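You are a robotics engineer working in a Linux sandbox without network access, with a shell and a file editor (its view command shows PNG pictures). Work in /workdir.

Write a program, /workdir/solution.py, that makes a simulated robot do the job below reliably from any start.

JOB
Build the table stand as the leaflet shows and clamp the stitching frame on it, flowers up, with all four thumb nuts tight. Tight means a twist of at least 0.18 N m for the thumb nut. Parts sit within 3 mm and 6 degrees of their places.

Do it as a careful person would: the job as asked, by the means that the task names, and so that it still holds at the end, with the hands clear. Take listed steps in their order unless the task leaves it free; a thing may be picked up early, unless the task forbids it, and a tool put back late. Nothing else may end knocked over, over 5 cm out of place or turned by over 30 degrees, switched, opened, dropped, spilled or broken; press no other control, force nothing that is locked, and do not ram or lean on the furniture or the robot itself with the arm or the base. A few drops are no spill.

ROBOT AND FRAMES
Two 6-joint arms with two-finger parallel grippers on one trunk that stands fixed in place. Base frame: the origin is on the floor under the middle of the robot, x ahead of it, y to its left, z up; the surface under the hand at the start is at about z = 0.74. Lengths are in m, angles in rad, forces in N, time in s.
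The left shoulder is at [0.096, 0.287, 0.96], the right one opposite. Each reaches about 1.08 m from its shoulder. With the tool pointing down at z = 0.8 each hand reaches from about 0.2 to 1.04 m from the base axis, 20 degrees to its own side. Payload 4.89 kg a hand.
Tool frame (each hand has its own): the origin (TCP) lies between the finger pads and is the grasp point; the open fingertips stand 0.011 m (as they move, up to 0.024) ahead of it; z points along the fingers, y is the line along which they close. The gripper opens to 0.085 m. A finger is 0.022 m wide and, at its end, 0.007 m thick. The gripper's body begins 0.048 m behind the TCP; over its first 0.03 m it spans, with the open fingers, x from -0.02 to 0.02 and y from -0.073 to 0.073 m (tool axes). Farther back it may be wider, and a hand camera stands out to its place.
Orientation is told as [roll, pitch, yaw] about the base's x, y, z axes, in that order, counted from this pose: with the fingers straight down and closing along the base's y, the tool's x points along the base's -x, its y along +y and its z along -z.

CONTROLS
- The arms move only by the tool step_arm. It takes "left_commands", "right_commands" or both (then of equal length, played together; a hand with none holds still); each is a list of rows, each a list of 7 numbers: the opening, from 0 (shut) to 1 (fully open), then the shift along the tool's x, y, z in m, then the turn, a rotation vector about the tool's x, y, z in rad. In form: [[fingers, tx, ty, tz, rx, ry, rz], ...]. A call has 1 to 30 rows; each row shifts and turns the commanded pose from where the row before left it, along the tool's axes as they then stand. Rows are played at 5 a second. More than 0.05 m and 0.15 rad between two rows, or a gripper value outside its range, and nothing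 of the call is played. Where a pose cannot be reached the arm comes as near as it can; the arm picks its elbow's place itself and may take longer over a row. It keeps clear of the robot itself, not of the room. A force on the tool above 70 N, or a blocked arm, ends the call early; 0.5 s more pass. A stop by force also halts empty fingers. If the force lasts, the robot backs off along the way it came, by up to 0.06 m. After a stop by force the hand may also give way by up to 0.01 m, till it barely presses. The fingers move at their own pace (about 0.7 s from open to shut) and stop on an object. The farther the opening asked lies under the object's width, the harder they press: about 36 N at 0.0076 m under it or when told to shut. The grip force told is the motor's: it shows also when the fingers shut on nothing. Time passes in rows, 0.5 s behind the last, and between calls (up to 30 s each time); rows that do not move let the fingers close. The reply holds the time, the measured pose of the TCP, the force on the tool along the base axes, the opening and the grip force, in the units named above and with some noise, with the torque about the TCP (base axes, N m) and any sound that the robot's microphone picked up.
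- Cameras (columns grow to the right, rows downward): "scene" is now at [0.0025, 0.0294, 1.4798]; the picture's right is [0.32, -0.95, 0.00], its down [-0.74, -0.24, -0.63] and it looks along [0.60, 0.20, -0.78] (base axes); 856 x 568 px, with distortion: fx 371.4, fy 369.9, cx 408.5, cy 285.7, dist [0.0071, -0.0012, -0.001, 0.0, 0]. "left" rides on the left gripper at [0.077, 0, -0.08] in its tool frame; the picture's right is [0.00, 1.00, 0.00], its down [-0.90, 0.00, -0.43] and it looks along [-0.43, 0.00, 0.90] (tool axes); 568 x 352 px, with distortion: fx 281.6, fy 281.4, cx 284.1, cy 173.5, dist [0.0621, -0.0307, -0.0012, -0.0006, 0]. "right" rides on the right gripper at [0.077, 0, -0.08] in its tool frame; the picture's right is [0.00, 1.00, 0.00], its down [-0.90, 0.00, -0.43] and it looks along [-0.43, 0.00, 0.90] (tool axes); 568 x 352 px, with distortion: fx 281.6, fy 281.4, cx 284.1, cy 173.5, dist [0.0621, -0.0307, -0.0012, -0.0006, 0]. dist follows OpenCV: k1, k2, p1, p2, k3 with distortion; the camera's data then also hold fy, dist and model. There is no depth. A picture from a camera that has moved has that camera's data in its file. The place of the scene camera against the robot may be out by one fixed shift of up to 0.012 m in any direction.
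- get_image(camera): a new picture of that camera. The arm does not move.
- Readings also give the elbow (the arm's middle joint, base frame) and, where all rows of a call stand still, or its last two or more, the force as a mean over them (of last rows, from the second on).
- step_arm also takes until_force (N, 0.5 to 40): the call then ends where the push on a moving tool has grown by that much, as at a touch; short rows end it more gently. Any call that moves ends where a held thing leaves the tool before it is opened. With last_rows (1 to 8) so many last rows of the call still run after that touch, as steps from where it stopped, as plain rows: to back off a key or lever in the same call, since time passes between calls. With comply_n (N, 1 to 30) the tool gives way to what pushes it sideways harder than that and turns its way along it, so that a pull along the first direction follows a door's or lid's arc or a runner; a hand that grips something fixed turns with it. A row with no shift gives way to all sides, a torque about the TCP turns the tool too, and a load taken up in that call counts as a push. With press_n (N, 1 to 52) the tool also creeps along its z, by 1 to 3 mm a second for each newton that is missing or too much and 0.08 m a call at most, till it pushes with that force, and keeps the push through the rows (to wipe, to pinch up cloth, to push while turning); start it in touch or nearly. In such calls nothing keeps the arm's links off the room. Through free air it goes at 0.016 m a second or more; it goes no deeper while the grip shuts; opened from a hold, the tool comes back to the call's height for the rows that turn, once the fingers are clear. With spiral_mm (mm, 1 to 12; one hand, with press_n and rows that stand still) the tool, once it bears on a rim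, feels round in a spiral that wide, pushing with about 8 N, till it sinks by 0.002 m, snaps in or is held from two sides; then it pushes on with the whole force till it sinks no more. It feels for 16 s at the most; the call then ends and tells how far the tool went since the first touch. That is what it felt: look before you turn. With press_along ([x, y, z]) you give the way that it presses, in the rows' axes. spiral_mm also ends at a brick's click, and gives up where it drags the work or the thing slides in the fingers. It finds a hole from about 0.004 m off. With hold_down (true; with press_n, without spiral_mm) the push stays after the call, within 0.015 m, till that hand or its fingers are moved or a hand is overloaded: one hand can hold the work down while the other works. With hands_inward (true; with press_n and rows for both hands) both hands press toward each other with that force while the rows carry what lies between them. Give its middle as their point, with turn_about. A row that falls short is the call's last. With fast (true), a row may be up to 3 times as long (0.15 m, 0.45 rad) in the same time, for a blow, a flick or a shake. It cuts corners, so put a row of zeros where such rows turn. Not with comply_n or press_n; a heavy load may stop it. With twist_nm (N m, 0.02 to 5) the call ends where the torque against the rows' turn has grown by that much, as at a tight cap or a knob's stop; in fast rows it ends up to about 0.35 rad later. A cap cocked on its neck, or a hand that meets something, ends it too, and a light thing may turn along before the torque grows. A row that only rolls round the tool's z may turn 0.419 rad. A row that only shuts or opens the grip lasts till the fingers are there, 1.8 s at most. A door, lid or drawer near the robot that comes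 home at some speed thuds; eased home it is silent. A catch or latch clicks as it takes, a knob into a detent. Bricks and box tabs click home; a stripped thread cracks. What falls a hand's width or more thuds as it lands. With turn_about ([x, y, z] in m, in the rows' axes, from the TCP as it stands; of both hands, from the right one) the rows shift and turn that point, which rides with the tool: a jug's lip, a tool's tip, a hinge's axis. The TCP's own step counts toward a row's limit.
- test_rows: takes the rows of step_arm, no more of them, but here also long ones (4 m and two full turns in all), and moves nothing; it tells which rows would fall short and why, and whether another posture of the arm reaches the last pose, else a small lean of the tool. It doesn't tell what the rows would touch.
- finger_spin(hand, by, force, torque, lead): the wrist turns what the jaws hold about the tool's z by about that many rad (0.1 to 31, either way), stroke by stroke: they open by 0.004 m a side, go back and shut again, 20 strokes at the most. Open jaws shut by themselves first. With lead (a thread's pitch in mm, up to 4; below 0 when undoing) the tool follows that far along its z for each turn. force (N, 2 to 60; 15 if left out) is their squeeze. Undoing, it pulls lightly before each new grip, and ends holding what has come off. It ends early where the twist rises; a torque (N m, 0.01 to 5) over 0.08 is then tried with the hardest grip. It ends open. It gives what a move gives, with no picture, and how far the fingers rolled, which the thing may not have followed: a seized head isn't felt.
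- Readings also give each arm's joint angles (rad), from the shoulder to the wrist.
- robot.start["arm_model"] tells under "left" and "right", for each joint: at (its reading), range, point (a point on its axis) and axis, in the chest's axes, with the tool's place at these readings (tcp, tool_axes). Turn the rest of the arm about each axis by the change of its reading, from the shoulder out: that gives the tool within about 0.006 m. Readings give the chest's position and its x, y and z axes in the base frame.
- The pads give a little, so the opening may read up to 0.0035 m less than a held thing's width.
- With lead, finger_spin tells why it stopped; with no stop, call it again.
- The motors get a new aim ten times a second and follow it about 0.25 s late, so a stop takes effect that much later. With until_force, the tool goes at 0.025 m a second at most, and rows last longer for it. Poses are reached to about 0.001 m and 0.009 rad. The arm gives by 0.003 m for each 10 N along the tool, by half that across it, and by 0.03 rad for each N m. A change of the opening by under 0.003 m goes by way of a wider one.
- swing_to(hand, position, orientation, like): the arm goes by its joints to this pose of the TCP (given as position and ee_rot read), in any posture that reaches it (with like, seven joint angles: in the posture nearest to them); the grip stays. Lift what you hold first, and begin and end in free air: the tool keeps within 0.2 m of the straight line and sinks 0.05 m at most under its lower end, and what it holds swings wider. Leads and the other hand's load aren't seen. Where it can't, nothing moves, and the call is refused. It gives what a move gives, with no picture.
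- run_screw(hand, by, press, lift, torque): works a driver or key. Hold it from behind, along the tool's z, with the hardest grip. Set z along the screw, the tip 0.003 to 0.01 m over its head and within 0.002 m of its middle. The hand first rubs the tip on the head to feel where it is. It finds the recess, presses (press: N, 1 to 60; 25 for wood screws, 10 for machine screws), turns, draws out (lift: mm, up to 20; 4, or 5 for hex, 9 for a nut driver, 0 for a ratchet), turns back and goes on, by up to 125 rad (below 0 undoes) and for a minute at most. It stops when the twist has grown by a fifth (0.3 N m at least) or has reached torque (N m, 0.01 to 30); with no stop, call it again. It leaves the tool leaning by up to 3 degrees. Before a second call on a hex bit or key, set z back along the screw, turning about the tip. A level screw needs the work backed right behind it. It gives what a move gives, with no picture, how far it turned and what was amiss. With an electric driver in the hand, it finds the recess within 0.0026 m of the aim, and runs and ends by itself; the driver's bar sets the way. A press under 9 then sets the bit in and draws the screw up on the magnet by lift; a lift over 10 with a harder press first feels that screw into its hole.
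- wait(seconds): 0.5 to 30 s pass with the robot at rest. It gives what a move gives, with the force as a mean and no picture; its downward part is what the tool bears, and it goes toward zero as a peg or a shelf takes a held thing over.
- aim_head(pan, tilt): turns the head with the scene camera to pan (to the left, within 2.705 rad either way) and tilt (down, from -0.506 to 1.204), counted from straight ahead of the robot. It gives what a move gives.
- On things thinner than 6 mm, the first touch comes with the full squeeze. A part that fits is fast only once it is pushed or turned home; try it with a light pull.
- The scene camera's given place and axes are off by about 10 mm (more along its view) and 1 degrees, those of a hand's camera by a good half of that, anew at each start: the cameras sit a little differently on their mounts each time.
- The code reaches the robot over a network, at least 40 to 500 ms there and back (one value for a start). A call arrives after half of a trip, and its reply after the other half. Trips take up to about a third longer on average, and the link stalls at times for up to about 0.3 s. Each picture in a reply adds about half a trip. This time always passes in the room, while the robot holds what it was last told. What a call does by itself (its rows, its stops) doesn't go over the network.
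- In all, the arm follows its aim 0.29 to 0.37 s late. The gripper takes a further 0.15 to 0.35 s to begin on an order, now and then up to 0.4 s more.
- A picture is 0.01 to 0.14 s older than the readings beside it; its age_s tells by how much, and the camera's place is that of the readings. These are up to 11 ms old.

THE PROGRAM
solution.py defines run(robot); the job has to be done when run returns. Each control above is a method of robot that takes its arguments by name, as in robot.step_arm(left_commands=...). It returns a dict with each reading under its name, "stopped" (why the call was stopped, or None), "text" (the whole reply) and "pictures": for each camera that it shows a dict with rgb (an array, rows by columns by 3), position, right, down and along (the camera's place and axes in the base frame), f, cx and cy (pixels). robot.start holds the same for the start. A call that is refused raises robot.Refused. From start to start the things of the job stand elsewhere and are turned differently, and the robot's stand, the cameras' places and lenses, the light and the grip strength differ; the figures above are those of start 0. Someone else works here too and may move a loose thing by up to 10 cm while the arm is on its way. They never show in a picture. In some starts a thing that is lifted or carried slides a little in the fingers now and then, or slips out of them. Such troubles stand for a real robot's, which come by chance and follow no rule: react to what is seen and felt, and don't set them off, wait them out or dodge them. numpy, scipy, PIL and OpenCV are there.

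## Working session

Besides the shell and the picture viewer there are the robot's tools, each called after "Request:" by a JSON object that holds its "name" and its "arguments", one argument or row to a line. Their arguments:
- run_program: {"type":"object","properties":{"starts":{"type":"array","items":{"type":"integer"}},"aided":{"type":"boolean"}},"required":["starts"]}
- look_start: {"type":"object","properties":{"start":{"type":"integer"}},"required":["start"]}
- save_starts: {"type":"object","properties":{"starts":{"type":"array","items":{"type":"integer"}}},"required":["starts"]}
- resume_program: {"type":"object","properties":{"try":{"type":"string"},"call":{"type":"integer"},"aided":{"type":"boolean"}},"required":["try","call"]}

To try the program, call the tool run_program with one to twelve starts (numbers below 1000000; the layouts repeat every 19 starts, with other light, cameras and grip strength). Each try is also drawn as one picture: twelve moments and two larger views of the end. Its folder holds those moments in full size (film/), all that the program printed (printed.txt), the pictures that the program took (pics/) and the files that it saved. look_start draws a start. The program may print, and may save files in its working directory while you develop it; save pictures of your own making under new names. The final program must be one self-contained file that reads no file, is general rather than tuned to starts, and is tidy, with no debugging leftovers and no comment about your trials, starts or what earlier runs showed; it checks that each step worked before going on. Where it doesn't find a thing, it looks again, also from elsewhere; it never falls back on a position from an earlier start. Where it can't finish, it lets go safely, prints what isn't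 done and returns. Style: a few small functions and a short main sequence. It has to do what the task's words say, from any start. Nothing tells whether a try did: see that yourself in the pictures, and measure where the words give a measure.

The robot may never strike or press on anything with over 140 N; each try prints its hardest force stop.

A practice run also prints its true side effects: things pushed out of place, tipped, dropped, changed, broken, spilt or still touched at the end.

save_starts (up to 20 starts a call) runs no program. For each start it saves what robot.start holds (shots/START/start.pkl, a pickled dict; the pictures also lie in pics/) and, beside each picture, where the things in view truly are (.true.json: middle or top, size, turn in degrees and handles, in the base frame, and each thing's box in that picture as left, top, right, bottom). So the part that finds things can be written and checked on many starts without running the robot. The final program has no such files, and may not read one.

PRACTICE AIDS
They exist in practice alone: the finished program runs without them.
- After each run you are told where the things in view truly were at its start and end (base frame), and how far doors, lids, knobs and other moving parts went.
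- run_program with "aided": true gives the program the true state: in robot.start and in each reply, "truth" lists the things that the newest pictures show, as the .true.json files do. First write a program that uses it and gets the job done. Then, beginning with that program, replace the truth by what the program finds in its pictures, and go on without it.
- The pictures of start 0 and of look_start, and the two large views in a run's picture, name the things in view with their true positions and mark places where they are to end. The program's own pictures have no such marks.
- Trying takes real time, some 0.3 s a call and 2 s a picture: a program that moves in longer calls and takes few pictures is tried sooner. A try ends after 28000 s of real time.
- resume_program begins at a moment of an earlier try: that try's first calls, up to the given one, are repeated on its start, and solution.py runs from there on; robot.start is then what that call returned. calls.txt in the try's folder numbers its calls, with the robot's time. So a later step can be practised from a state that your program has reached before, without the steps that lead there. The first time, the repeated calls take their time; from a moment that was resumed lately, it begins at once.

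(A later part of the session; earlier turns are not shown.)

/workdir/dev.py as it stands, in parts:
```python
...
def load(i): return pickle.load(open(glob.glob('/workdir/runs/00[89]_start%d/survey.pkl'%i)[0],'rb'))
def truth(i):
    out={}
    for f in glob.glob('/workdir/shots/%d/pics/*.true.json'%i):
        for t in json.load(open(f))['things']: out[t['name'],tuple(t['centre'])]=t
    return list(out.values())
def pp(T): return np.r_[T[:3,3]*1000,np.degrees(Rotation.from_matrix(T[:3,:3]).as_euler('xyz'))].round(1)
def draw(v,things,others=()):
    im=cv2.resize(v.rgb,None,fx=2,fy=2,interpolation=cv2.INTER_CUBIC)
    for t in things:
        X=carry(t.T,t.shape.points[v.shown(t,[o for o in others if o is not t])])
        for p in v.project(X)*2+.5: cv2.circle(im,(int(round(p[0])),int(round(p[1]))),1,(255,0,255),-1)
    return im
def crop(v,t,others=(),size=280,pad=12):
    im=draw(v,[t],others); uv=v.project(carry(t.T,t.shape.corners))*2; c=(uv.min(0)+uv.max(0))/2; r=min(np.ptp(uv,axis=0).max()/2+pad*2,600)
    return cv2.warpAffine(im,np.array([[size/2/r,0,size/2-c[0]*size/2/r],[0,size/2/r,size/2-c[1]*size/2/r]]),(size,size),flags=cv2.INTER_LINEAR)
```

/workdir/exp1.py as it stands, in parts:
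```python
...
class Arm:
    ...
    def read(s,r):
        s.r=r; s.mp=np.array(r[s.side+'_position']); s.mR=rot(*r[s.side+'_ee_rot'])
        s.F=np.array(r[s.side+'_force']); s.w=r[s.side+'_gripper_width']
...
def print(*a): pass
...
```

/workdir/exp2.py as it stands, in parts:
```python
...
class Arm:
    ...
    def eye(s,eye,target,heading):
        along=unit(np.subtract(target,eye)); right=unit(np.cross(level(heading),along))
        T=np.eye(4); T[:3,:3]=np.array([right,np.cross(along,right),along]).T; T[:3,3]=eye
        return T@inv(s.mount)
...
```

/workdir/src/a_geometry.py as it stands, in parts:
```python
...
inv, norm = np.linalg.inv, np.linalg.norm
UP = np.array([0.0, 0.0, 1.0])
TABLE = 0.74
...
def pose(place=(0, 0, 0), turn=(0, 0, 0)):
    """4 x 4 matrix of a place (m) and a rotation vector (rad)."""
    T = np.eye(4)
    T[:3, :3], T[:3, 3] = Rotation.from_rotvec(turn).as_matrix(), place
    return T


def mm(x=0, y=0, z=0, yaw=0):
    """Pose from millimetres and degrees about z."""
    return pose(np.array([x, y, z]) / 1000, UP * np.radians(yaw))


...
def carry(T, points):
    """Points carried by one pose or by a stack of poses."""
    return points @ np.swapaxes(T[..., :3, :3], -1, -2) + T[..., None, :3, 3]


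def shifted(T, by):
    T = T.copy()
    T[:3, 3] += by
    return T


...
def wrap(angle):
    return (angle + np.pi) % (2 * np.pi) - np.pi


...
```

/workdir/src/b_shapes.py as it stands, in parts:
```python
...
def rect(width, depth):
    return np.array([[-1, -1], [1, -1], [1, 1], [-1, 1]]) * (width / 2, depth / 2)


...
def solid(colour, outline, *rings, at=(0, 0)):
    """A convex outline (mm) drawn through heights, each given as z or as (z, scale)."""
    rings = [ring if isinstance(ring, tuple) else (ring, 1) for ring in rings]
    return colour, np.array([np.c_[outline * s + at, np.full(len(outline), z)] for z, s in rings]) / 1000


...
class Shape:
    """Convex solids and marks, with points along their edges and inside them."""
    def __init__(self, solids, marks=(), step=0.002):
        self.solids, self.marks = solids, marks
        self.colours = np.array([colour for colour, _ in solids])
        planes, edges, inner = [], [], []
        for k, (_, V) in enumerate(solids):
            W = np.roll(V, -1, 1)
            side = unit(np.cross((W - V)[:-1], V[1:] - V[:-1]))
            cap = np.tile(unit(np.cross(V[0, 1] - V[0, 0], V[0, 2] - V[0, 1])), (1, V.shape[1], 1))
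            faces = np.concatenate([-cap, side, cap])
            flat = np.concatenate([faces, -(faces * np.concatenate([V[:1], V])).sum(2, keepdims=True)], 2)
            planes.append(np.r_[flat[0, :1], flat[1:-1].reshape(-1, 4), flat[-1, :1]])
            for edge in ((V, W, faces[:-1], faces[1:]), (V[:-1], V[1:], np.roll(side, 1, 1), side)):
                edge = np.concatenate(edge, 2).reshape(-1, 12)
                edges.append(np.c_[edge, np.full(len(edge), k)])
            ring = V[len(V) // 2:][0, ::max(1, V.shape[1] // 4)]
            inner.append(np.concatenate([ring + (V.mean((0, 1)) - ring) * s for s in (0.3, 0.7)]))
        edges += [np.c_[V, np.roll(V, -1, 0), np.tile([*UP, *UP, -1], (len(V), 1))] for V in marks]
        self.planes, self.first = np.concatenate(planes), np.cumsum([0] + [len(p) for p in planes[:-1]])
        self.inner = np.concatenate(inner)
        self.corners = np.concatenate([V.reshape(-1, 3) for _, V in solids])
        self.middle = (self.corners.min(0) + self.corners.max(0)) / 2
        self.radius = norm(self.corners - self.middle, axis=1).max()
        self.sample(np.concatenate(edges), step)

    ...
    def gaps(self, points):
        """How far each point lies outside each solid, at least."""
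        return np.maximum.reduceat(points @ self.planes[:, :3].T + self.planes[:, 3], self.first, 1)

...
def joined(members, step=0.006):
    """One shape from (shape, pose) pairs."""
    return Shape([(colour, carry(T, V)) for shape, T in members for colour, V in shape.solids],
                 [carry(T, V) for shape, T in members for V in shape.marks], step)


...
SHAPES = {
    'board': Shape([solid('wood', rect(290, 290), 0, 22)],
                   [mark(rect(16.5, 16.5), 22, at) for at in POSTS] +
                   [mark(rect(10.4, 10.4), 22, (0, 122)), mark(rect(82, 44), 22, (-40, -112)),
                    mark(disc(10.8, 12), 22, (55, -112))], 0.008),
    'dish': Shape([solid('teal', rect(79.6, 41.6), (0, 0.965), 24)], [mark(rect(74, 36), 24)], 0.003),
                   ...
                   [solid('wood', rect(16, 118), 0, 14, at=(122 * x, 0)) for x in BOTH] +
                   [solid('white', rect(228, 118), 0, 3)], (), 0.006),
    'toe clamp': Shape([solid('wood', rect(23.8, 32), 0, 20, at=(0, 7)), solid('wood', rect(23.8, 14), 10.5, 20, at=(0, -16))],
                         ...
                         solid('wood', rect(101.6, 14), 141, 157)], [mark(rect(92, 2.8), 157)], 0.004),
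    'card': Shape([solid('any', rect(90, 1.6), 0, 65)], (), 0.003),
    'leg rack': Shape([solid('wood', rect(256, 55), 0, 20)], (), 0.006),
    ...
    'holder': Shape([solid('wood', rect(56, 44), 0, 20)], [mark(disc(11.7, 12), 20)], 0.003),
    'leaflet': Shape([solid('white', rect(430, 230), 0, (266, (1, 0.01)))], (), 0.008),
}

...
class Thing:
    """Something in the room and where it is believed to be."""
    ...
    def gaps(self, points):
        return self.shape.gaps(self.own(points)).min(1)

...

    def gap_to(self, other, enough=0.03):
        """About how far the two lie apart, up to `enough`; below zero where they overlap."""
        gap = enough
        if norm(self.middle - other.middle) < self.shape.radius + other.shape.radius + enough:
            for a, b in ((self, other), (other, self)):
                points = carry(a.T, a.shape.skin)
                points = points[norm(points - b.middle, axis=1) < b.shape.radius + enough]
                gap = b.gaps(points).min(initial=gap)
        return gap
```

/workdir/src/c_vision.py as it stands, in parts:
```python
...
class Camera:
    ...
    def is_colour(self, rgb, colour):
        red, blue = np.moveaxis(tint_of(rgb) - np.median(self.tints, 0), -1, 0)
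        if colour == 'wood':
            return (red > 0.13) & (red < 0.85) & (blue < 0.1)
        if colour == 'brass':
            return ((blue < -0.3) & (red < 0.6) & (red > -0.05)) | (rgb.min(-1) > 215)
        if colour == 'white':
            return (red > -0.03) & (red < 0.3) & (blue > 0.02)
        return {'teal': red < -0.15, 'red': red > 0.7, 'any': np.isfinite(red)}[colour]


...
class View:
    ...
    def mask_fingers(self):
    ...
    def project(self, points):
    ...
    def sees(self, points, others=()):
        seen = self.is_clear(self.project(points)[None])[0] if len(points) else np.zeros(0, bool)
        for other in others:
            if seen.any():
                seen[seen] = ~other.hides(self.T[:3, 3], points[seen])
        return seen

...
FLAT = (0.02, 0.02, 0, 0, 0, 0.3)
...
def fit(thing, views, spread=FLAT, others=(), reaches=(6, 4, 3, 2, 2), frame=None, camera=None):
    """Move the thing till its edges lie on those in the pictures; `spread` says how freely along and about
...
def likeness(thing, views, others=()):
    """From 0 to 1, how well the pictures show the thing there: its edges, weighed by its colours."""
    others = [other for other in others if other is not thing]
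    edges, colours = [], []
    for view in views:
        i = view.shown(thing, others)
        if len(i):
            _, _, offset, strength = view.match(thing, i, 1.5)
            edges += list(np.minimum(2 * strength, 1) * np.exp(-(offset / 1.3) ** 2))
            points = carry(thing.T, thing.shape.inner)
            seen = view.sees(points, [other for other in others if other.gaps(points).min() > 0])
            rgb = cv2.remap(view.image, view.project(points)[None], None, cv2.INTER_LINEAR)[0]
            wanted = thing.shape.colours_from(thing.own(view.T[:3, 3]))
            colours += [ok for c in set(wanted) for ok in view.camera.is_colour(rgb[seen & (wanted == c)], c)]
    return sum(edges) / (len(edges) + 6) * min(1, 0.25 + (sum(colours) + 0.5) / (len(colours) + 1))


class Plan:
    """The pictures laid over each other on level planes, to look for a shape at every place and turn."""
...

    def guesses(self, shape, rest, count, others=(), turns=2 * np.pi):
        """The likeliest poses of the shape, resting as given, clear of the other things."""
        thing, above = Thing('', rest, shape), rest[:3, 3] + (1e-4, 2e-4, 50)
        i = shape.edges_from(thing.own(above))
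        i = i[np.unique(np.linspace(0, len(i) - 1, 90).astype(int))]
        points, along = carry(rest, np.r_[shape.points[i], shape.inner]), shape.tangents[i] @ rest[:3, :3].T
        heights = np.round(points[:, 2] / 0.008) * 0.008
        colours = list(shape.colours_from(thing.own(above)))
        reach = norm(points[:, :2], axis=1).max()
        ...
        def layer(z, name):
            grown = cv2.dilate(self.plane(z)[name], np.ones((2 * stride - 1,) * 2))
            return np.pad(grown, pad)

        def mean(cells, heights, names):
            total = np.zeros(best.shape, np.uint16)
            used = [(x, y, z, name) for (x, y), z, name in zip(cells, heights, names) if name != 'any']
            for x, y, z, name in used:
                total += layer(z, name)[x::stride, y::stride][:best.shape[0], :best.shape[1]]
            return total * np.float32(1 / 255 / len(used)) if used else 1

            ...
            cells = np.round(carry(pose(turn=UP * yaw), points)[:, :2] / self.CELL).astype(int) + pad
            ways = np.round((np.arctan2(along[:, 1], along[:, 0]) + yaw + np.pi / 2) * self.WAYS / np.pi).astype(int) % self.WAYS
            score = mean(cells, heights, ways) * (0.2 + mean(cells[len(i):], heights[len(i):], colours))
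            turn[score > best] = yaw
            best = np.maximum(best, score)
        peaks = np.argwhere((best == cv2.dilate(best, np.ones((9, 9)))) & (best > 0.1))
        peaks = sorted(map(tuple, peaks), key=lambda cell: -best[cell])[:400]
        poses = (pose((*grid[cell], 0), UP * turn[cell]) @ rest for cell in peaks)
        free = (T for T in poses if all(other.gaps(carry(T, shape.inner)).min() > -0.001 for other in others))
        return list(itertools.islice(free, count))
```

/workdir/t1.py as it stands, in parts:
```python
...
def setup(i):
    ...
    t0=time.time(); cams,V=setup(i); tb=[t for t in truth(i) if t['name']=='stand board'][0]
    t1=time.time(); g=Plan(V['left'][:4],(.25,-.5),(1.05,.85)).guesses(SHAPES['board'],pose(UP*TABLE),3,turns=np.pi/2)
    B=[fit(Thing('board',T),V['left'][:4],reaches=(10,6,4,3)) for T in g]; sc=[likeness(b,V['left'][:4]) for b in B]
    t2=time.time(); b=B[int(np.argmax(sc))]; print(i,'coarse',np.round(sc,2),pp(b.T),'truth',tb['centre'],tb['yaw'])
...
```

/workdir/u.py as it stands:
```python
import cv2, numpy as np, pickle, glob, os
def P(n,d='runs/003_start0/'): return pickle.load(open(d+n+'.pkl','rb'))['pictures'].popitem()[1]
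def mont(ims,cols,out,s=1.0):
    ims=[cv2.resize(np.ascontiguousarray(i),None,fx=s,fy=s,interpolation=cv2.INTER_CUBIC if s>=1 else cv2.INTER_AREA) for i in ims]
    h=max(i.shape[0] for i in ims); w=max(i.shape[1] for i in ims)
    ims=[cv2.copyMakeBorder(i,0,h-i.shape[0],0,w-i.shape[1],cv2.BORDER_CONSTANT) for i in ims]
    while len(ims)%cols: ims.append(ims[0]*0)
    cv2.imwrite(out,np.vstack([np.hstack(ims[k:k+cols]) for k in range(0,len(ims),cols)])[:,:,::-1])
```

View /workdir/v/s.png

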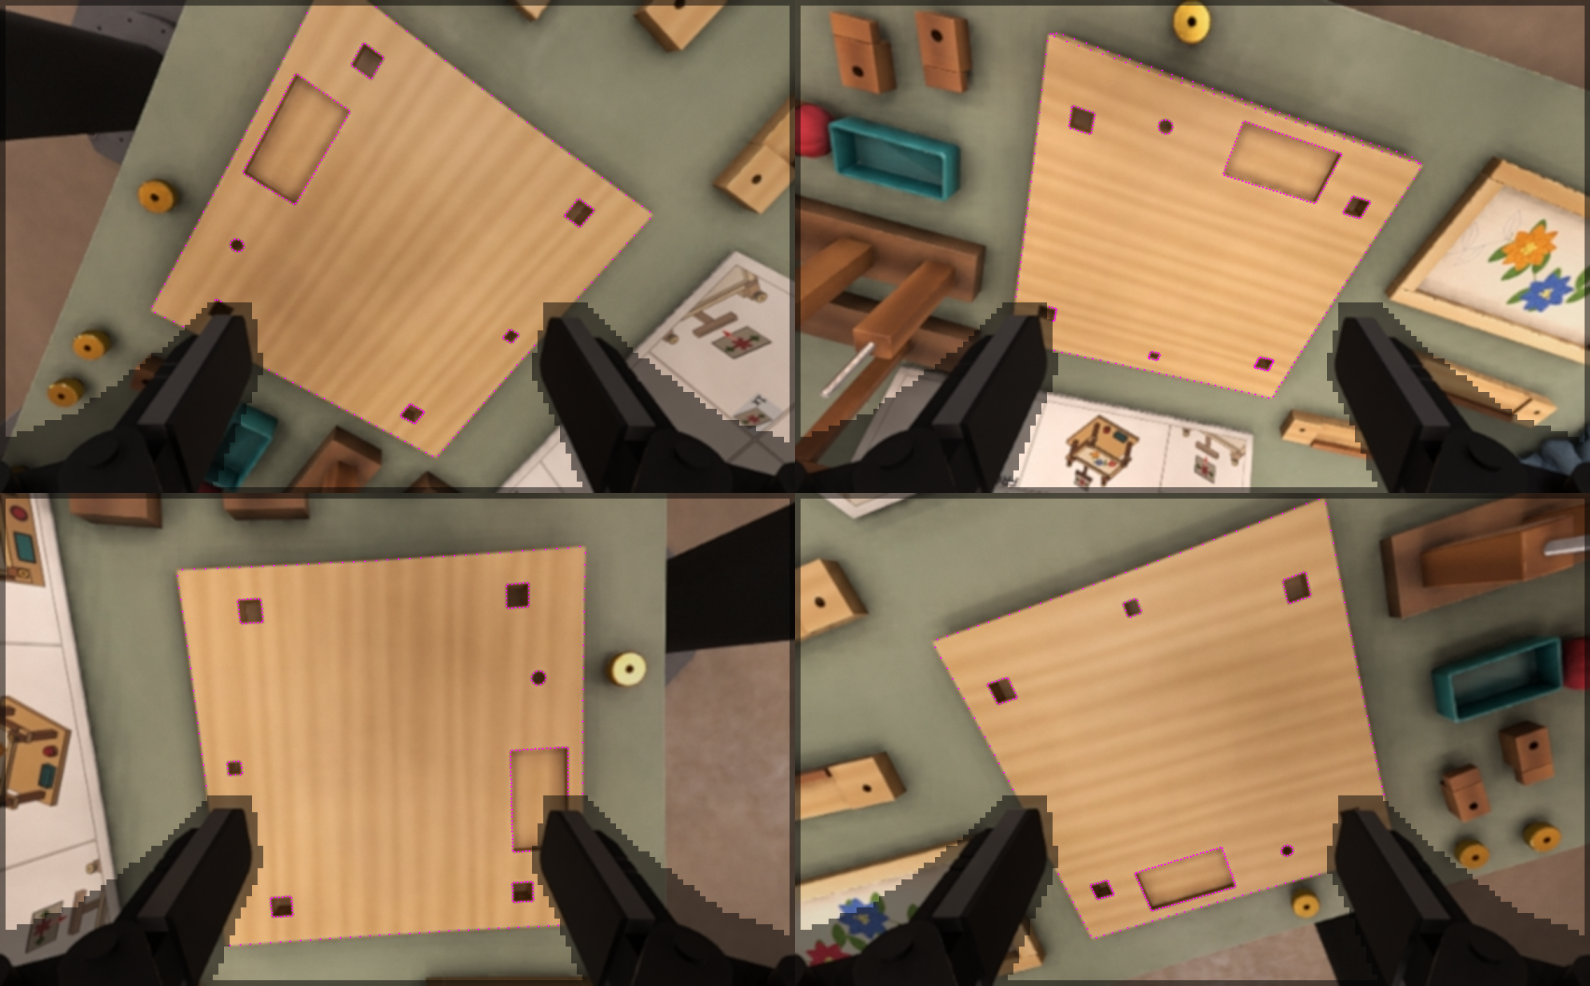

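```bash
cd /workdir; export OMP_NUM_THREADS=1 OPENBLAS_NUM_THREADS=1
python - <<'E'
import re
p='src/c_vision.py'; s=open(p).read()
s=s.replace("def guesses(self, shape, rest, count, others=(), turns=2 * np.pi):","def guesses(self, shape, rest, count, others=(), turns=2 * np.pi, slack=0):")
s=s.replace("np.ones((2 * stride - 1,) * 2))","np.ones((2 * (stride + slack) - 1,) * 2))")
open(p,'w').write(s)
p='t1.py'; s=open(p).read()
s=s.replace("3,turns=np.pi/2)","3,turns=np.pi/2,slack=3)").replace("B=[fit(Thing('board',T),V['left'][:4],reaches=(10,6,4,3)) for T in g]; sc=[likeness(b,V['left'][:4]) for b in B]",
"B=[];sc=[]\n    for T in g:\n        B.append(fit(Thing('board',T),V['left'][:4],reaches=(12,8,6,4,3),camera=cams['left'])); sc.append(likeness(B[-1],V['left'][:4])); cams['left'].fix=np.eye(4)")
open(p,'w').write(s)
E
python t1.py 10 4 16 3| grep -v "^   t"
cat > t2.py <<'E'
from t1 import *
def calibrated(i):
    cams,V=setup(i); cal=pickle.load(open('/workdir/cal.pkl','rb'))
    for side in V:
        cams[side].fix=cal[i,side][0]
        for v in V[side]: v.mask_fingers()
    return cams,V['left']+V['right'],Thing('board',cal[i,'left'][1])
def ortho(v,T,w,h,res=.0005):
    X=np.stack(np.meshgrid(np.arange(-w/2,w/2,res),np.arange(h/2,-h/2,-res),[0]),-1)[:,:,0]
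    return cv2.remap(v.rgb,v.project(carry(T,X)),None,cv2.INTER_CUBIC)
if __name__=='__main__':
    ims=[]
    for i in (3,13):
        cams,V,b=calibrated(i); t=[t for t in truth(i) if t['name']=='stitching frame'][0]
        ims.append(ortho(V[0],pose((*t['centre'][:2],.743),UP*np.radians(t['yaw'])),.28,.17))
        t=[t for t in truth(i) if t['name']=='stitch chart card'][0]
        ims.append(ortho(V[11],pose(t['centre'],UP*np.radians(t['yaw']))@pose(turn=(np.pi/2,0,0)),.14,.085,.00025))
    mont(ims,2,'v/s.png')
    for i,c,y in((4,(.917,.156),-85),(5,(.915,.243),-88)):
        cams,V,b=calibrated(i)
        for W,D in itertools.product((400,410,420,430,440),(210,220,230,240,250)):
            t=Thing('l',pose((*c,TABLE),UP*np.radians(y)),Shape([solid('white',rect(W,D),0,(266,(1,.01)))],(),.008))
            fit(t,V); s=likeness(t,V)
            if s>.45: print(i,W,D,round(s,2),pp(t.T))
E
python t2.py
```

```text
10 coarse [0.69 0.31 0.2 ] [677.4 205.4 740.    0.    0.   91.2] truth [0.675, 0.199, 0.751] -89.0
   left [0.7  0.42 0.96 0.41] 0.97 err [ 0.8 -1.  -1.4] -88.8 fix [-7.5  2.8  8.5 -0.3  0.4  0.8]
   right [0.89 0.4  0.64 0.41] 0.89 err [ 0.1 -1.2 -0.7] -88.8 fix [-3.3  4.  -3.3  0.9 -0.   0.5]
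4 coarse [0.69 0.32 0.23] [594.6 207.5 740.    0.    0.   89.1] truth [0.593, 0.212, 0.751] -91.0
   left [0.69 0.42 0.95 0.4 ] 0.95 err [ 0.5 -1.4 -1. ] -90.9 fix [ 2.8 -4.  10.8  0.2  0.   1. ]
   right [0.94 0.4  0.68 0.41] 0.94 err [-0.  -1.1 -1.5] -91.0 fix [ 2.9  1.9  5.2 -0.2  0.3  0.3]
16 coarse [0.68 0.13 0.18] [641.  210.9 740.    0.    0.    5.3] truth [0.641, 0.209, 0.751] -175.0
   left [0.66 0.4  0.91 0.4 ] 0.9 err [-0.2  0.1 -0.4] -174.8 fix [-4.3  0.8  5.   0.   0.  -0.4]
   right [0.95 0.42 0.69 0.44] 0.95 err [-0.2  0.6 -0.3] -174.8 fix [-0.5 -5.7 -7.9 -0.5  0.1 -0.2]
3 coarse [0.69 0.29 0.43] [684.3 311.  740.    0.    0.   86.7] truth [0.68, 0.306, 0.751] -93.0
   left [0.72 0.42 0.98 0.41] 0.98 err [ 0.3 -0.4 -0.4] -93.3 fix [-2.9  1.4 17.7 -0.2 -0.2  0.2]
   right [0.94 0.4  0.69 0.41] 0.94 err [-0.3 -0.8 -0.9] -93.3 fix [ 0.1  2.5  6.  -0.  -0.3  0.1]
```

View /workdir/v/s.png

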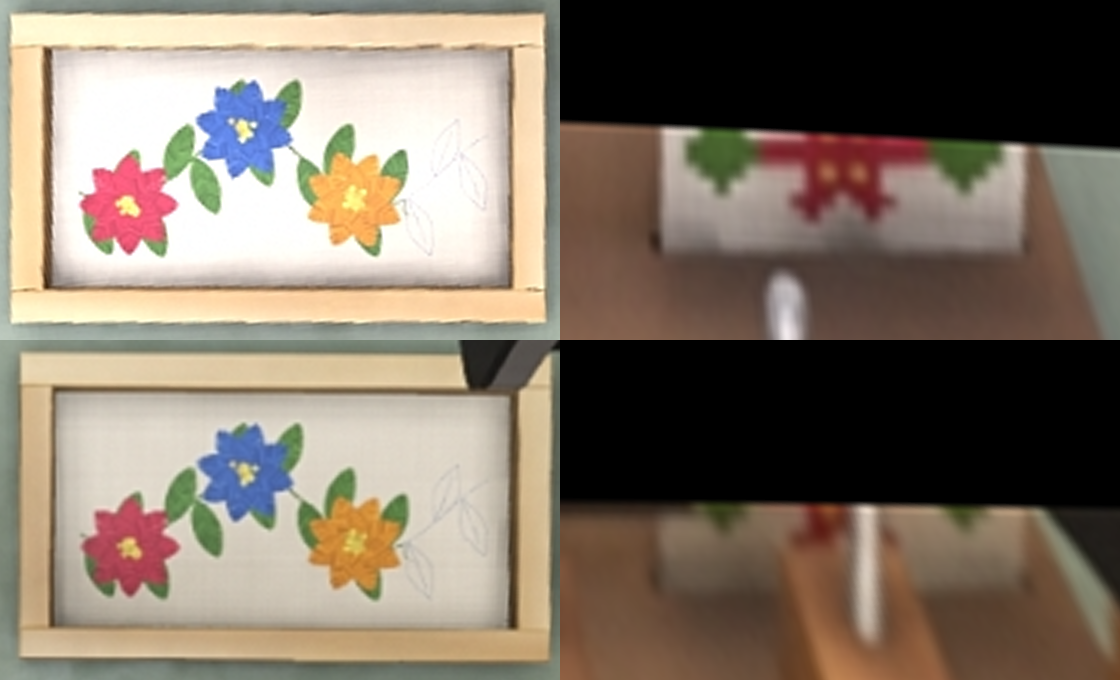

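```bash
cd /workdir; export OMP_NUM_THREADS=1 OPENBLAS_NUM_THREADS=1
cat > t3.py <<'E'
from t2 import *
cams,V,b=calibrated(4)
t=Thing('leaflet',pose((.917,.156,TABLE),UP*np.radians(-85)))
mont([draw(V[k],[t]) for k in (1,2,10,5)],2,'v/s.png',.7)
E
python t3.py
```

```text
(no output)
```

View /workdir/v/s.png

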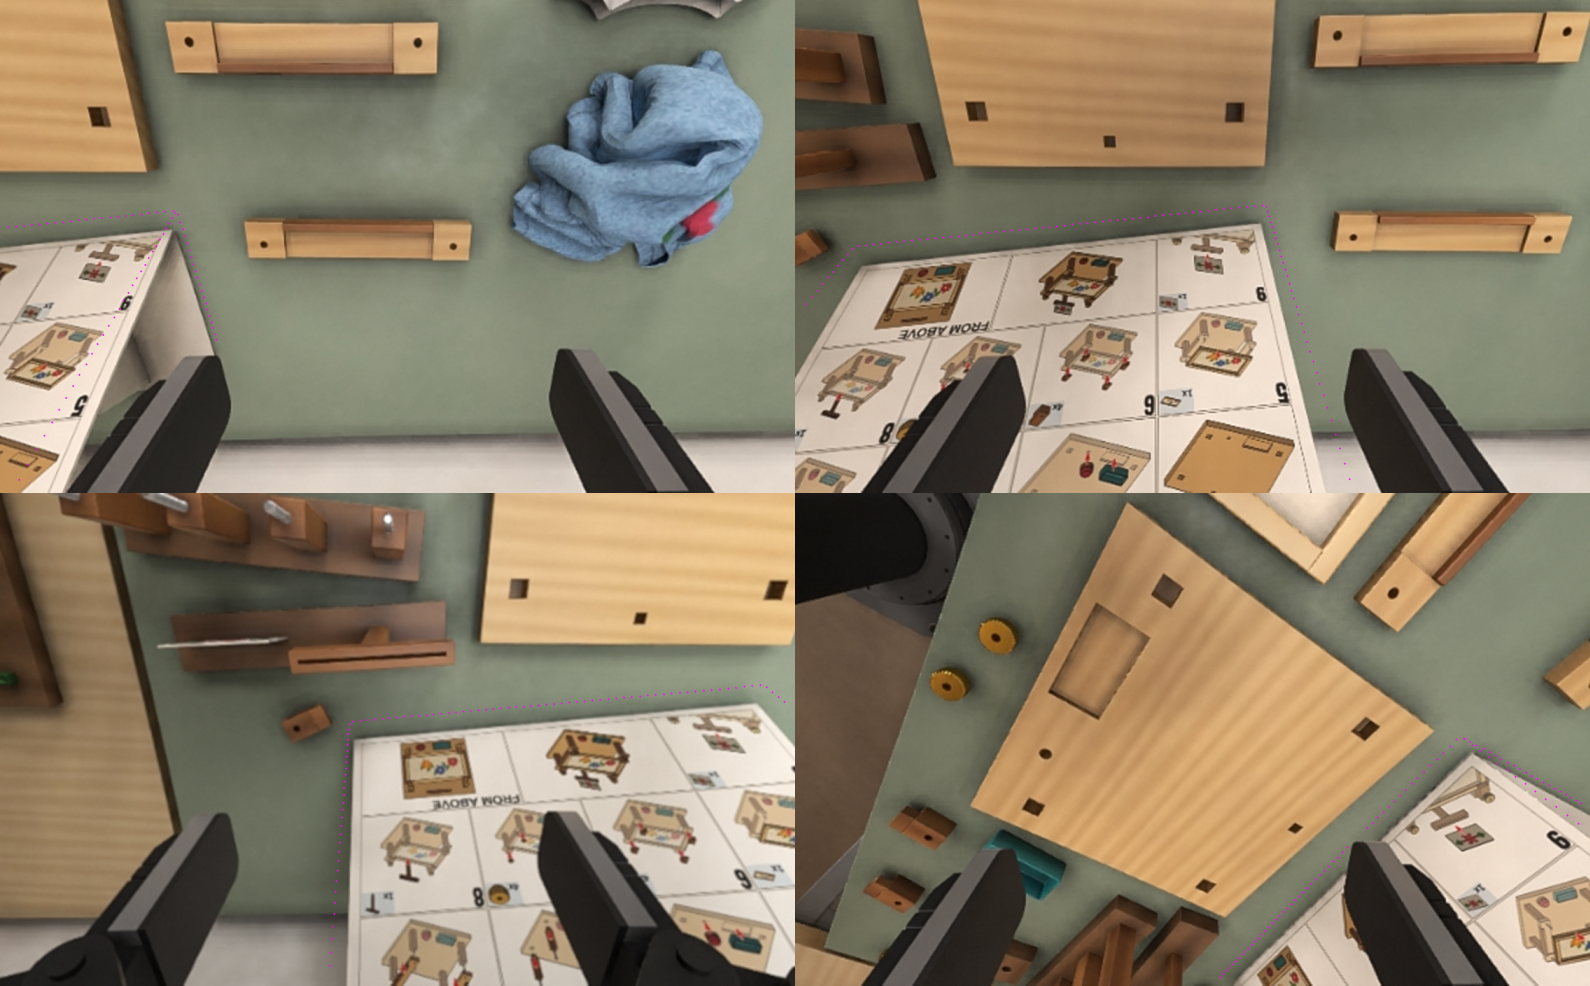

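```bash
cd /workdir; export OMP_NUM_THREADS=1 OPENBLAS_NUM_THREADS=1
cat > t3.py <<'E'
from t2 import *
for i,c,y in((4,(.917,.156),-85),(5,(.915,.243),-88)):
  cams,V,b=calibrated(i)
  for W in (410,415,420,425,430):
    sh=Shape([solid('white',rect(W,1),0,285)],(),.008)
    t=Thing('l',pose((*c,TABLE),UP*np.radians(y))@mm(0,-93,0)@pose(turn=(-.4,0,0)),sh)
    fit(t,V,(.02,.02,0,.1,0,.1),reaches=(16,12,8,6,4,3,2,2),frame=t.T.copy()); print(i,W,round(likeness(t,V),2),pp(inv(pose((*c,TABLE),UP*np.radians(y)))@t.T))
E
python t3.py
```

```text
4 410 0.75 [ -3.3 -93.5   0.2 -28.6   0.3   0.6]
4 415 0.72 [ -0.8 -93.3   0.1 -29.2   0.4   0.8]
4 420 0.72 [  1.6 -93.5   0.2 -28.    0.2   0.3]
4 425 0.71 [  4.1 -93.4   0.2 -28.9   0.3   0.6]
4 430 0.67 [  6.6 -93.3   0.1 -28.8   0.3   0.6]
5 410 0.63 [  5.4 -93.1   0.  -27.2   0.3   0.6]
5 415 0.53 [  2.9 -92.9  -0.  -27.3   0.2   0.5]
5 420 0.65 [  0.5 -93.1   0.1 -27.    0.3   0.7]
5 425 0.6 [ -1.9 -93.1   0.  -26.6   0.3   0.7]
5 430 0.57 [ -3.8 -93.1   0.  -24.1   0.3   0.6]
```

```bash
cd /workdir; export OMP_NUM_THREADS=1 OPENBLAS_NUM_THREADS=1
python - <<'E'
p='src/b_shapes.py'; s=open(p).read()
s=s.replace("for k, (_, V) in enumerate(solids):","for k, (colour, V) in enumerate(solids):")
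s=s.replace("                edges.append(np.c_[edge, np.full(len(edge), k)])","                edges += [np.c_[edge, np.full(len(edge), k)]] * (colour != 'flower')")
s=s.replace("[solid('white', rect(228, 118), 0, 3)], (), 0.006)","[solid('white', rect(228, 118), 0, 3), solid('flower', rect(28, 28), 3, 3.3, at=(-76, -18))], (), 0.006)")
s=s.replace("Shape([solid('any', rect(90, 1.6), 0, 65)], (), 0.003)","Shape([solid('white', rect(90, 1.6), 0, 65), solid('flower', rect(16, 0.4), 26, 38, at=(0, -1))], (), 0.003)")
s=s.replace("Shape([solid('white', rect(430, 230), 0, (266, (1, 0.01)))], (), 0.008),\n}","""Shape([solid('white', rect(419, 186) - (0, 40), 0, (266, (1, 0.01)))], (), 0.008),
}
LEAFLET_FOOT = Shape([solid('white', rect(419, 40), 0, 1, at=(0, -113))], (), 0.008)
RACKS = [[('leg rack', mm())] + [('leg', mm(x, 0, 5)) for x in (-99.75, -33.25, 33.25, 99.75)],
         [('post rack', mm()), ('chart post', mm(-67.5, 0, 5)), ('card', mm(67.5, 0, 8))]]""")
open(p,'w').write(s)
p='src/c_vision.py'; s=open(p).read()
s=s.replace("{'teal': red < -0.15, 'red': red > 0.7, 'any': np.isfinite(red)}[colour]","{'teal': red < -0.15, 'red': red > 0.7, 'flower': red > 0.6, 'any': np.isfinite(red)}[colour]")
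s=s.replace("if name != 'any']","if name not in ('any', 'flower')]")
s=s.replace("* min(1, 0.25 + (sum(colours) + 0.5) / (len(colours) + 1))","* (0.3 + 0.7 * (sum(colours) + 0.5) / (len(colours) + 1))")
s+='''

def best_views(thing, views, others, count=5):
    """The nearest of the pictures that show much of the thing."""
    others = [other for other in others if other is not thing]
    points = carry(thing.T, thing.shape.skin[::max(1, len(thing.shape.skin) // 30)] + 1e-3 * thing.T[2, :3])
    worth = [view.sees(points, others).mean() / norm(view.T[:3, 3] - thing.middle) for view in views]
    return [views[k] for k in np.argsort(worth)[::-1][:count] if worth[k] > 0.25 * max(worth)]


def search(plan, kind, rests, others, count=1, shape=None, outline=None, least=0.5):
    """Up to `count` things of this kind that the pictures show, the likeliest first."""
    shape, found = shape or SHAPES[kind], []
    for rest in rests:
        for T in plan.guesses(outline or shape, rest, count + 3, others):
            for half_turn in (0, np.pi):
                middle = pose(carry(T, (outline or shape).middle[None])[0])
                thing = Thing(kind, middle @ pose(turn=UP * half_turn) @ inv(middle) @ T, shape)
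                views = best_views(thing, plan.views, others)
                fit(thing, views, FLAT, others, (12, 8, 6, 4, 3, 2) if outline else (4, 3, 2))
                found.append((likeness(thing, views, others), thing))
    kept = []
    for score, thing in sorted(found, key=lambda pair: -pair[0]):
        thing.score = score
        if score > least and all(thing.gap_to(other) > -0.002 for other in kept):
            kept.append(thing)
    return kept[:count + EXTRA]
EXTRA = 0
'''
open(p,'w').write(s)
E
cat > t3.py <<'E'
import dev
from t2 import *
dev.EXTRA=2
def rest(kind,roll=0,z=TABLE):
    T=pose(turn=(roll,0,0)); return shifted(T,UP*(z-carry(T,SHAPES[kind].corners)[:,2].min()))
NAME={'frame':'stitching frame','dish':'needle dish','leg':'stand leg','card':'stitch chart card'}
for i in map(int,sys.argv[1:]):
    cams,V,b=calibrated(i); things=[b]; tr=truth(i); z=b.T[2,3]; t0=time.time()
    plan=Plan(V,(.25,-.5),(1.1,.85)); line=[]
    def note(name,f,n):
        errs=[]
        for t in f[:n]:
            c=[q for q in tr if q['name']==NAME.get(t.kind,t.kind)]
            if c:
                q=min(c,key=lambda q:norm(t.middle-q['centre'])); e=norm((t.middle-q['centre'])[:2])*1e3; a=abs(np.degrees(wrap(np.radians(pp(t.T)[5]-q['yaw']))))
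                if e>2 or (a>2 and t.kind not in('dish','pincushion','thumb nut')): errs.append((round(e),round(a)))
        line.append('%s %s%s%s'%(name,' '.join('%d'%(100*t.score) for t in f[:n]),'|'+' '.join('%d'%(100*t.score) for t in f[n:n+1]),errs or ''))
        return f[:n]
    things+=note('lf',search(plan,'leaflet',[pose(UP*z)],things,outline=LEAFLET_FOOT,least=0),1)
    for m in RACKS:
        f=note(m[0][0][:3],search(plan,m[0][0],[pose(UP*z)],things,shape=joined([(SHAPES[k],T) for k,T in m]),outline=SHAPES[m[0][0]],least=0),1)
        things+=[Thing(k,f[0].T@T) for k,T in m]
    for k,n in(('frame',1),('side bar',2),('dish',1),('pincushion',1),('holder',1),('toe clamp',4),('thumb nut',4)):
        rests=[rest(k,0,z)]+([rest(k,np.pi,z),rest(k,np.pi/2,z),rest(k,0,z+.007)] if k=='pincushion' else [])
        things+=note(k.split()[-1][:4],search(plan,k,rests,things,n,least=0),n)
    print(i,' ; '.join(line),'t',round(time.time()-t0),flush=True)
    pickle.dump([(t.kind,t.T) for t in things],open('v/things%d.pkl'%i,'wb'))
mont([draw(V[k],things,things) for k in (2,3,10,11)],2,'v/s.png',.7)
E
python t3.py 0 1 3 & python t3.py 18 8; wait
```

```text
18 lf 42|38 ; leg 68|25 ; pos 63|17 ; fram 74|65 ; bar 82 77|61 ; dish 70|70 ; pinc 39|39[(4, 161)] ; hold 75|75 ; clam 77 76 75 74|61 ; nut 72 72 70 70|57 t 41
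0 lf 41|41 ; leg 69|27 ; pos 67|19 ; fram 68|60 ; bar 87 85|60 ; dish 66|65 ; pinc 77|77 ; hold 77|77 ; clam 75 74 72 68|61 ; nut 71 71 62 62|57 t 43
1 lf 34|26 ; leg 68|23 ; pos 58|22 ; fram 70|64 ; bar 87 87|61 ; dish 50|50 ; pinc 47|47 ; hold 75|75 ; clam 68 64 63 61|57 ; nut 67 67 65 65|60 t 41
8 lf 51|51 ; leg 73|25 ; pos 62|16 ; fram 67|62 ; bar 86 80|52 ; dish 69|69 ; pinc 71|71 ; hold 77|77 ; clam 71 68 68 66|57 ; nut 73 73 71 71|68 t 43
3 lf 42|42 ; leg 73|28 ; pos 65|22 ; fram 66|58 ; bar 85 82|59 ; dish 73|73 ; pinc 70|70 ; hold 42|42 ; clam 80 77 76 75|65 ; nut 75 75 73 73|72 t 41
```

```bash
cd /workdir; export OMP_NUM_THREADS=1 OPENBLAS_NUM_THREADS=1
python - <<'E'
p='src/c_vision.py'; s=open(p).read()
s=s.replace("all(thing.gap_to(other) > -0.002 for other in kept)","not any(thing.overlaps(other) for other in kept)")
s=s.replace("if all(other.gaps(carry(T, shape.inner)).min() > -0.001 for other in others))","if not any(Thing('', T, shape).overlaps(other) for other in others))")
open(p,'w').write(s)
p='src/b_shapes.py'; s=open(p).read()
s=s.replace("    def gap_to(","""    def overlaps(self, other):
        near = norm(self.middle - other.middle) < self.shape.radius + other.shape.radius
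        return near and (other.gaps(carry(self.T, self.shape.inner)) < 0).mean() > 0.15

    def gap_to(""")
open(p,'w').write(s)
E
python t3.py 0 1 2 3 4 5 6 7 8 > v/a.txt & python -m cProfile -o v/prof t3.py 9 10 11 12 13 14 15 16 17 18 > v/b.txt; wait; cat v/a.txt v/b.txt; python -c "
import pstats; pstats.Stats('v/prof').sort_stats('cumtime').print_stats(22)" | tail -26 | cut -c1-130
```

```text
Still running in the background as job /tmp/bash_jobs.1000/5ea756308895 (pid 2405).
```

```bash
cat /tmp/bash_jobs.1000/5ea756308895/stdout | sed 's#/workdir/##'
```

```text
0 lf 41|25 ; leg 69|27 ; pos 67|19 ; fram 68|24 ; bar 87 85|26 ; dish 66|29 ; pinc 77|24 ; hold 77|41 ; clam 75 74 72 68|45 ; nut 71 62 57 56|29 t 46
1 lf 34|10 ; leg 68|23 ; pos 58|22 ; fram 70| ; bar 87 87|37 ; dish 50|31 ; pinc 47|27 ; hold 75|40 ; clam 68 64 63 61|43 ; nut 67 65 60 53|11 t 49
2 lf 29|27 ; leg 71|27 ; pos 62|14 ; fram 73|27 ; bar 78 75|30 ; dish 60|27 ; pinc 61|27 ; hold 77|41 ; clam 76 70 64 64|40 ; nut 65 64 61 40|32 t 41
3 lf 42|20 ; leg 73|28 ; pos 65|22 ; fram 66|23 ; bar 85 82|31 ; dish 73|29 ; pinc 70|24 ; hold 42|41 ; clam 80 77 76 75|44 ; nut 75 73 72 69|21 t 57
4 lf 36|32 ; leg 69|24 ; pos 61|22 ; fram 76|30 ; bar 87 80|31 ; dish 74|31 ; pinc 75|30 ; hold 78|36 ; clam 77 77 70 68|37 ; nut 70 70 65 61|29 t 55
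5 lf 44|5 ; leg 76|23 ; pos 65|23 ; fram 75|27 ; bar 82 81|32 ; dish 77|22 ; pinc 76|32 ; hold 82|42 ; clam 80 79 75 74|43 ; nut 74 74 70 68|40 t 70
6 lf 43|30 ; leg 77|26 ; pos 62|16 ; fram 75|31 ; bar 87 85|33 ; dish 75|27 ; pinc 79|30 ; hold 80|43 ; clam 79 74 73 72|39 ; nut 71 70 58 52|39 t 57
7 lf 39|26 ; leg 72|26 ; pos 60|17 ; fram 76| ; bar 88 85|43 ; dish 72|29 ; pinc 65|26 ; hold 79|36 ; clam 70 67 64 64|44 ; nut 73 68 63 59|24 t 48
8 lf 51|13 ; leg 73|25 ; pos 62|16 ; fram 67| ; bar 86 80| ; dish 69|17 ; pinc 71|26 ; hold 77|36 ; clam 71 68 68 66|40 ; nut 73 71 68 68|25 t 47
9 lf 35|17 ; leg 67|22 ; pos 57|18 ; fram 75|25 ; bar 82 81|31 ; dish 67|27 ; pinc 75|28 ; hold 78|29 ; clam 76 72 72 68|45 ; nut 71 68 67 65|19 t 52
10 lf 41|22 ; leg 69|25 ; pos 57|19 ; fram 75|21 ; bar 87 84|35 ; dish 61|29 ; pinc 69|22 ; hold 77|42 ; clam 74 73 66 64|45 ; nut 69 66 61 56|24 t 53
11 lf 46|40 ; leg 78|27 ; pos 68|23 ; fram 75|24 ; bar 84 82|29 ; dish 73|30 ; pinc 73|30 ; hold 84|56 ; clam 81 70 70 67|46 ; nut 69 65 63 50|32 t 47
12 lf 44|15 ; leg 77|25 ; pos 69|19 ; fram 72| ; bar 82 80|43 ; dish 71|25 ; pinc 79|32 ; hold 82|45 ; clam 75 74 74 73|49 ; nut 73 71 71 50|35 t 64
13 lf 46|26 ; leg 72|26 ; pos 72|17 ; fram 65|18 ; bar 84 80|31 ; dish 69|25 ; pinc 78|29 ; hold 79|45 ; clam 75 74 74 71|46 ; nut 65 63 60 41|26 t 73
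14 lf 44|25 ; leg 72|28 ; pos 61|17 ; fram 77| ; bar 88 87|36 ; dish 75|32 ; pinc 72|31 ; hold 80|44 ; clam 77 76 76 75|44 ; nut 76 73 71 69|28 t 69
15 lf 49|23 ; leg 69|23 ; pos 57|17 ; fram 68|15 ; bar 76 74|36 ; dish 67|16 ; pinc 68|27 ; hold 75|33 ; clam 74 73 71 63|43 ; nut 74 70 69 64|17 t 62
16 lf 23|8 ; leg 72|25 ; pos 70|25 ; fram 67|26 ; bar 84 75|31 ; dish 65|25 ; pinc 55|29 ; hold 71|33 ; clam 75 73 71 65|46 ; nut 66 64 63 53|29 t 51
17 lf 50|31 ; leg 72|24 ; pos 57|18 ; fram 71|22 ; bar 85 84|32 ; dish 76|25 ; pinc 80|26 ; hold 81|40 ; clam 77 76 75 74|40 ; nut 68 68 54 43|28 t 65
18 lf 42|33 ; leg 68|25 ; pos 63|17 ; fram 74| ; bar 82 77|35 ; dish 70|29 ; pinc 39|29[(4, 161)] ; hold 75|40 ; clam 77 76 75 74|38 ; nut 72 70 57 23|19 t 59

   ncalls  tottime  percall  cumtime  percall filename:lineno(function)
    384/1    0.006    0.000  625.489  625.489 {built-in method builtins.exec}
        1    0.019    0.019  625.489  625.489 t3.py:1(<module>)
      100    0.201    0.002  595.392    5.954 src/c_vision.py:231(search)
      130   18.934    0.146  390.992    3.008 src/c_vision.py:185(guesses)
    25440  171.467    0.007  365.720    0.014 src/c_vision.py:201(mean)
     2025    0.108    0.000  188.416    0.093 src/c_vision.py:196(layer)
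     2025   32.747    0.016  186.977    0.092 src/c_vision.py:165(plane)
     1178    5.938    0.005  103.329    0.088 src/c_vision.py:111(fit)
    32319    6.375    0.000   94.300    0.003 src/c_vision.py:74(sees)
    96356   53.543    0.001   91.965    0.001 src/c_vision.py:61(project)
   221118    7.521    0.000   67.645    0.000 src/b_shapes.py:168(hides)
    19570   15.340    0.001   66.249    0.003 src/c_vision.py:86(match)
     1178    1.304    0.001   63.844    0.054 src/c_vision.py:140(likeness)
     9360    0.467    0.000   53.773    0.006 src/c_vision.py:81(shown)
     6720   22.842    0.003   49.879    0.007 src/c_vision.py:177(<genexpr>)
  1348832   37.047    0.000   37.047    0.000 {method 'reduce' of 'numpy.ufunc' objects}
    41167   25.290    0.001   36.424    0.001 src/b_shapes.py:69(entries)
     1178    0.410    0.000   36.334    0.031 src/c_vision.py:223(best_views)
    11566    8.236    0.001   29.651    0.003 src/c_vision.py:16(is_colour)
       10    0.012    0.001   27.568    2.757 t2.py:2(calibrated)
```

```bash
cd /workdir; export OMP_NUM_THREADS=1 OPENBLAS_NUM_THREADS=1
cat > t4.py <<'E'
from t2 import *
ims=[]
for i,kind,n in((18,'thumb nut',3),(2,'thumb nut',3),(13,'thumb nut',3),(17,'thumb nut',3),(18,'pincushion',0),(1,'pincushion',0),(16,'leaflet',0),(2,'leaflet',0)):
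    cams,V,b=calibrated(i); th=[Thing(k,T) for k,T in pickle.load(open('v/things%d.pkl'%i,'rb'))]
    t=[t for t in th if t.kind==kind][n]; vs=best_views(t,V,th); print(i,pp(t.T),[round(likeness(t,[v],th),2) for v in vs])
    ims+=([crop(v,t,th,200) for v in vs]+[np.zeros((200,200,3),'uint8')]*4)[:4]
mont(ims,8,'v/s.png')
E
python t4.py
```

```text
18 [447.2 731.3 739.6   0.    0.   82.4] [np.float64(0.24)]
2 [ 556.8 -418.6  739.3    0.     0.   175.6] [np.float64(0.41)]
13 [ 561.6 -182.4  738.4    0.     0.  -141.3] [np.float64(0.46), np.float64(0.34)]
17 [ 503.8 -199.8  739.3    0.     0.    11.8] [np.float64(0.45), np.float64(0.39)]
18 [ 502.  -158.7  739.6    0.     0.  -164.3] [np.float64(0.22), np.float64(0.44), np.float64(0.36), np.float64(0.44), np.float64(0.38)]
1 [ 552.8 -129.4  782.7 -180.     0.  -107. ] [np.float64(0.58), np.float64(0.48), np.float64(0.31), np.float64(0.52), np.float64(0.37)]
16 [981.3 178.6 739.6   0.    0.  -90.5] [np.float64(0.29), np.float32(0.53), np.float32(0.16), np.float32(0.09), np.float32(0.41)]
2 [1145.7  213.2  739.3    0.     0.   -87.4] [np.float32(0.39), np.float32(0.47), np.float32(0.01), np.float32(0.07)]
```

View /workdir/v/s.png

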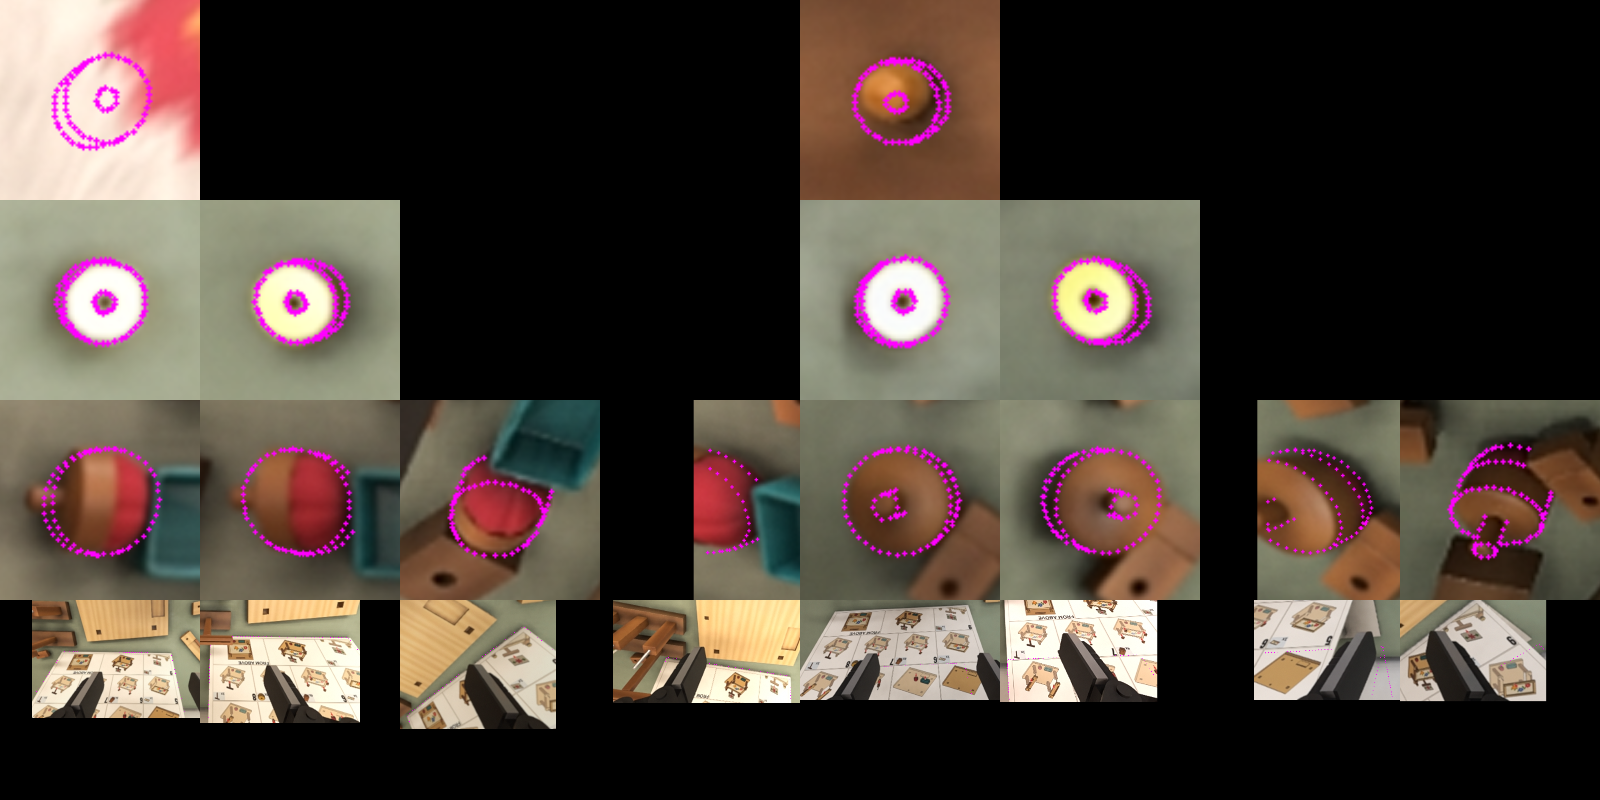

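```bash
cd /workdir; export OMP_NUM_THREADS=1 OPENBLAS_NUM_THREADS=1
cat > t4.py <<'E'
from t2 import *
ims=[]
for i in (18,2):
    cams,V,b=calibrated(i); th=[Thing(k,T) for k,T in pickle.load(open('v/things%d.pkl'%i,'rb'))]
    print([pp(t.T)[:2] for t in th if t.kind=='thumb nut'])
    ims+=[draw(V[k],[t for t in th if t.kind=='thumb nut'],th) for k in (3,8,11)]
mont(ims,3,'v/s.png',.5)
E
python t4.py
```

```text
[array([ 349.9, -120.9]), array([353.7, -60.3]), array([353.5,  95.2]), array([447.2, 731.3])]
[array([442.7,  15.4]), array([374. , 289.9]), array([390.5,   5.6]), array([ 556.8, -418.6])]
```

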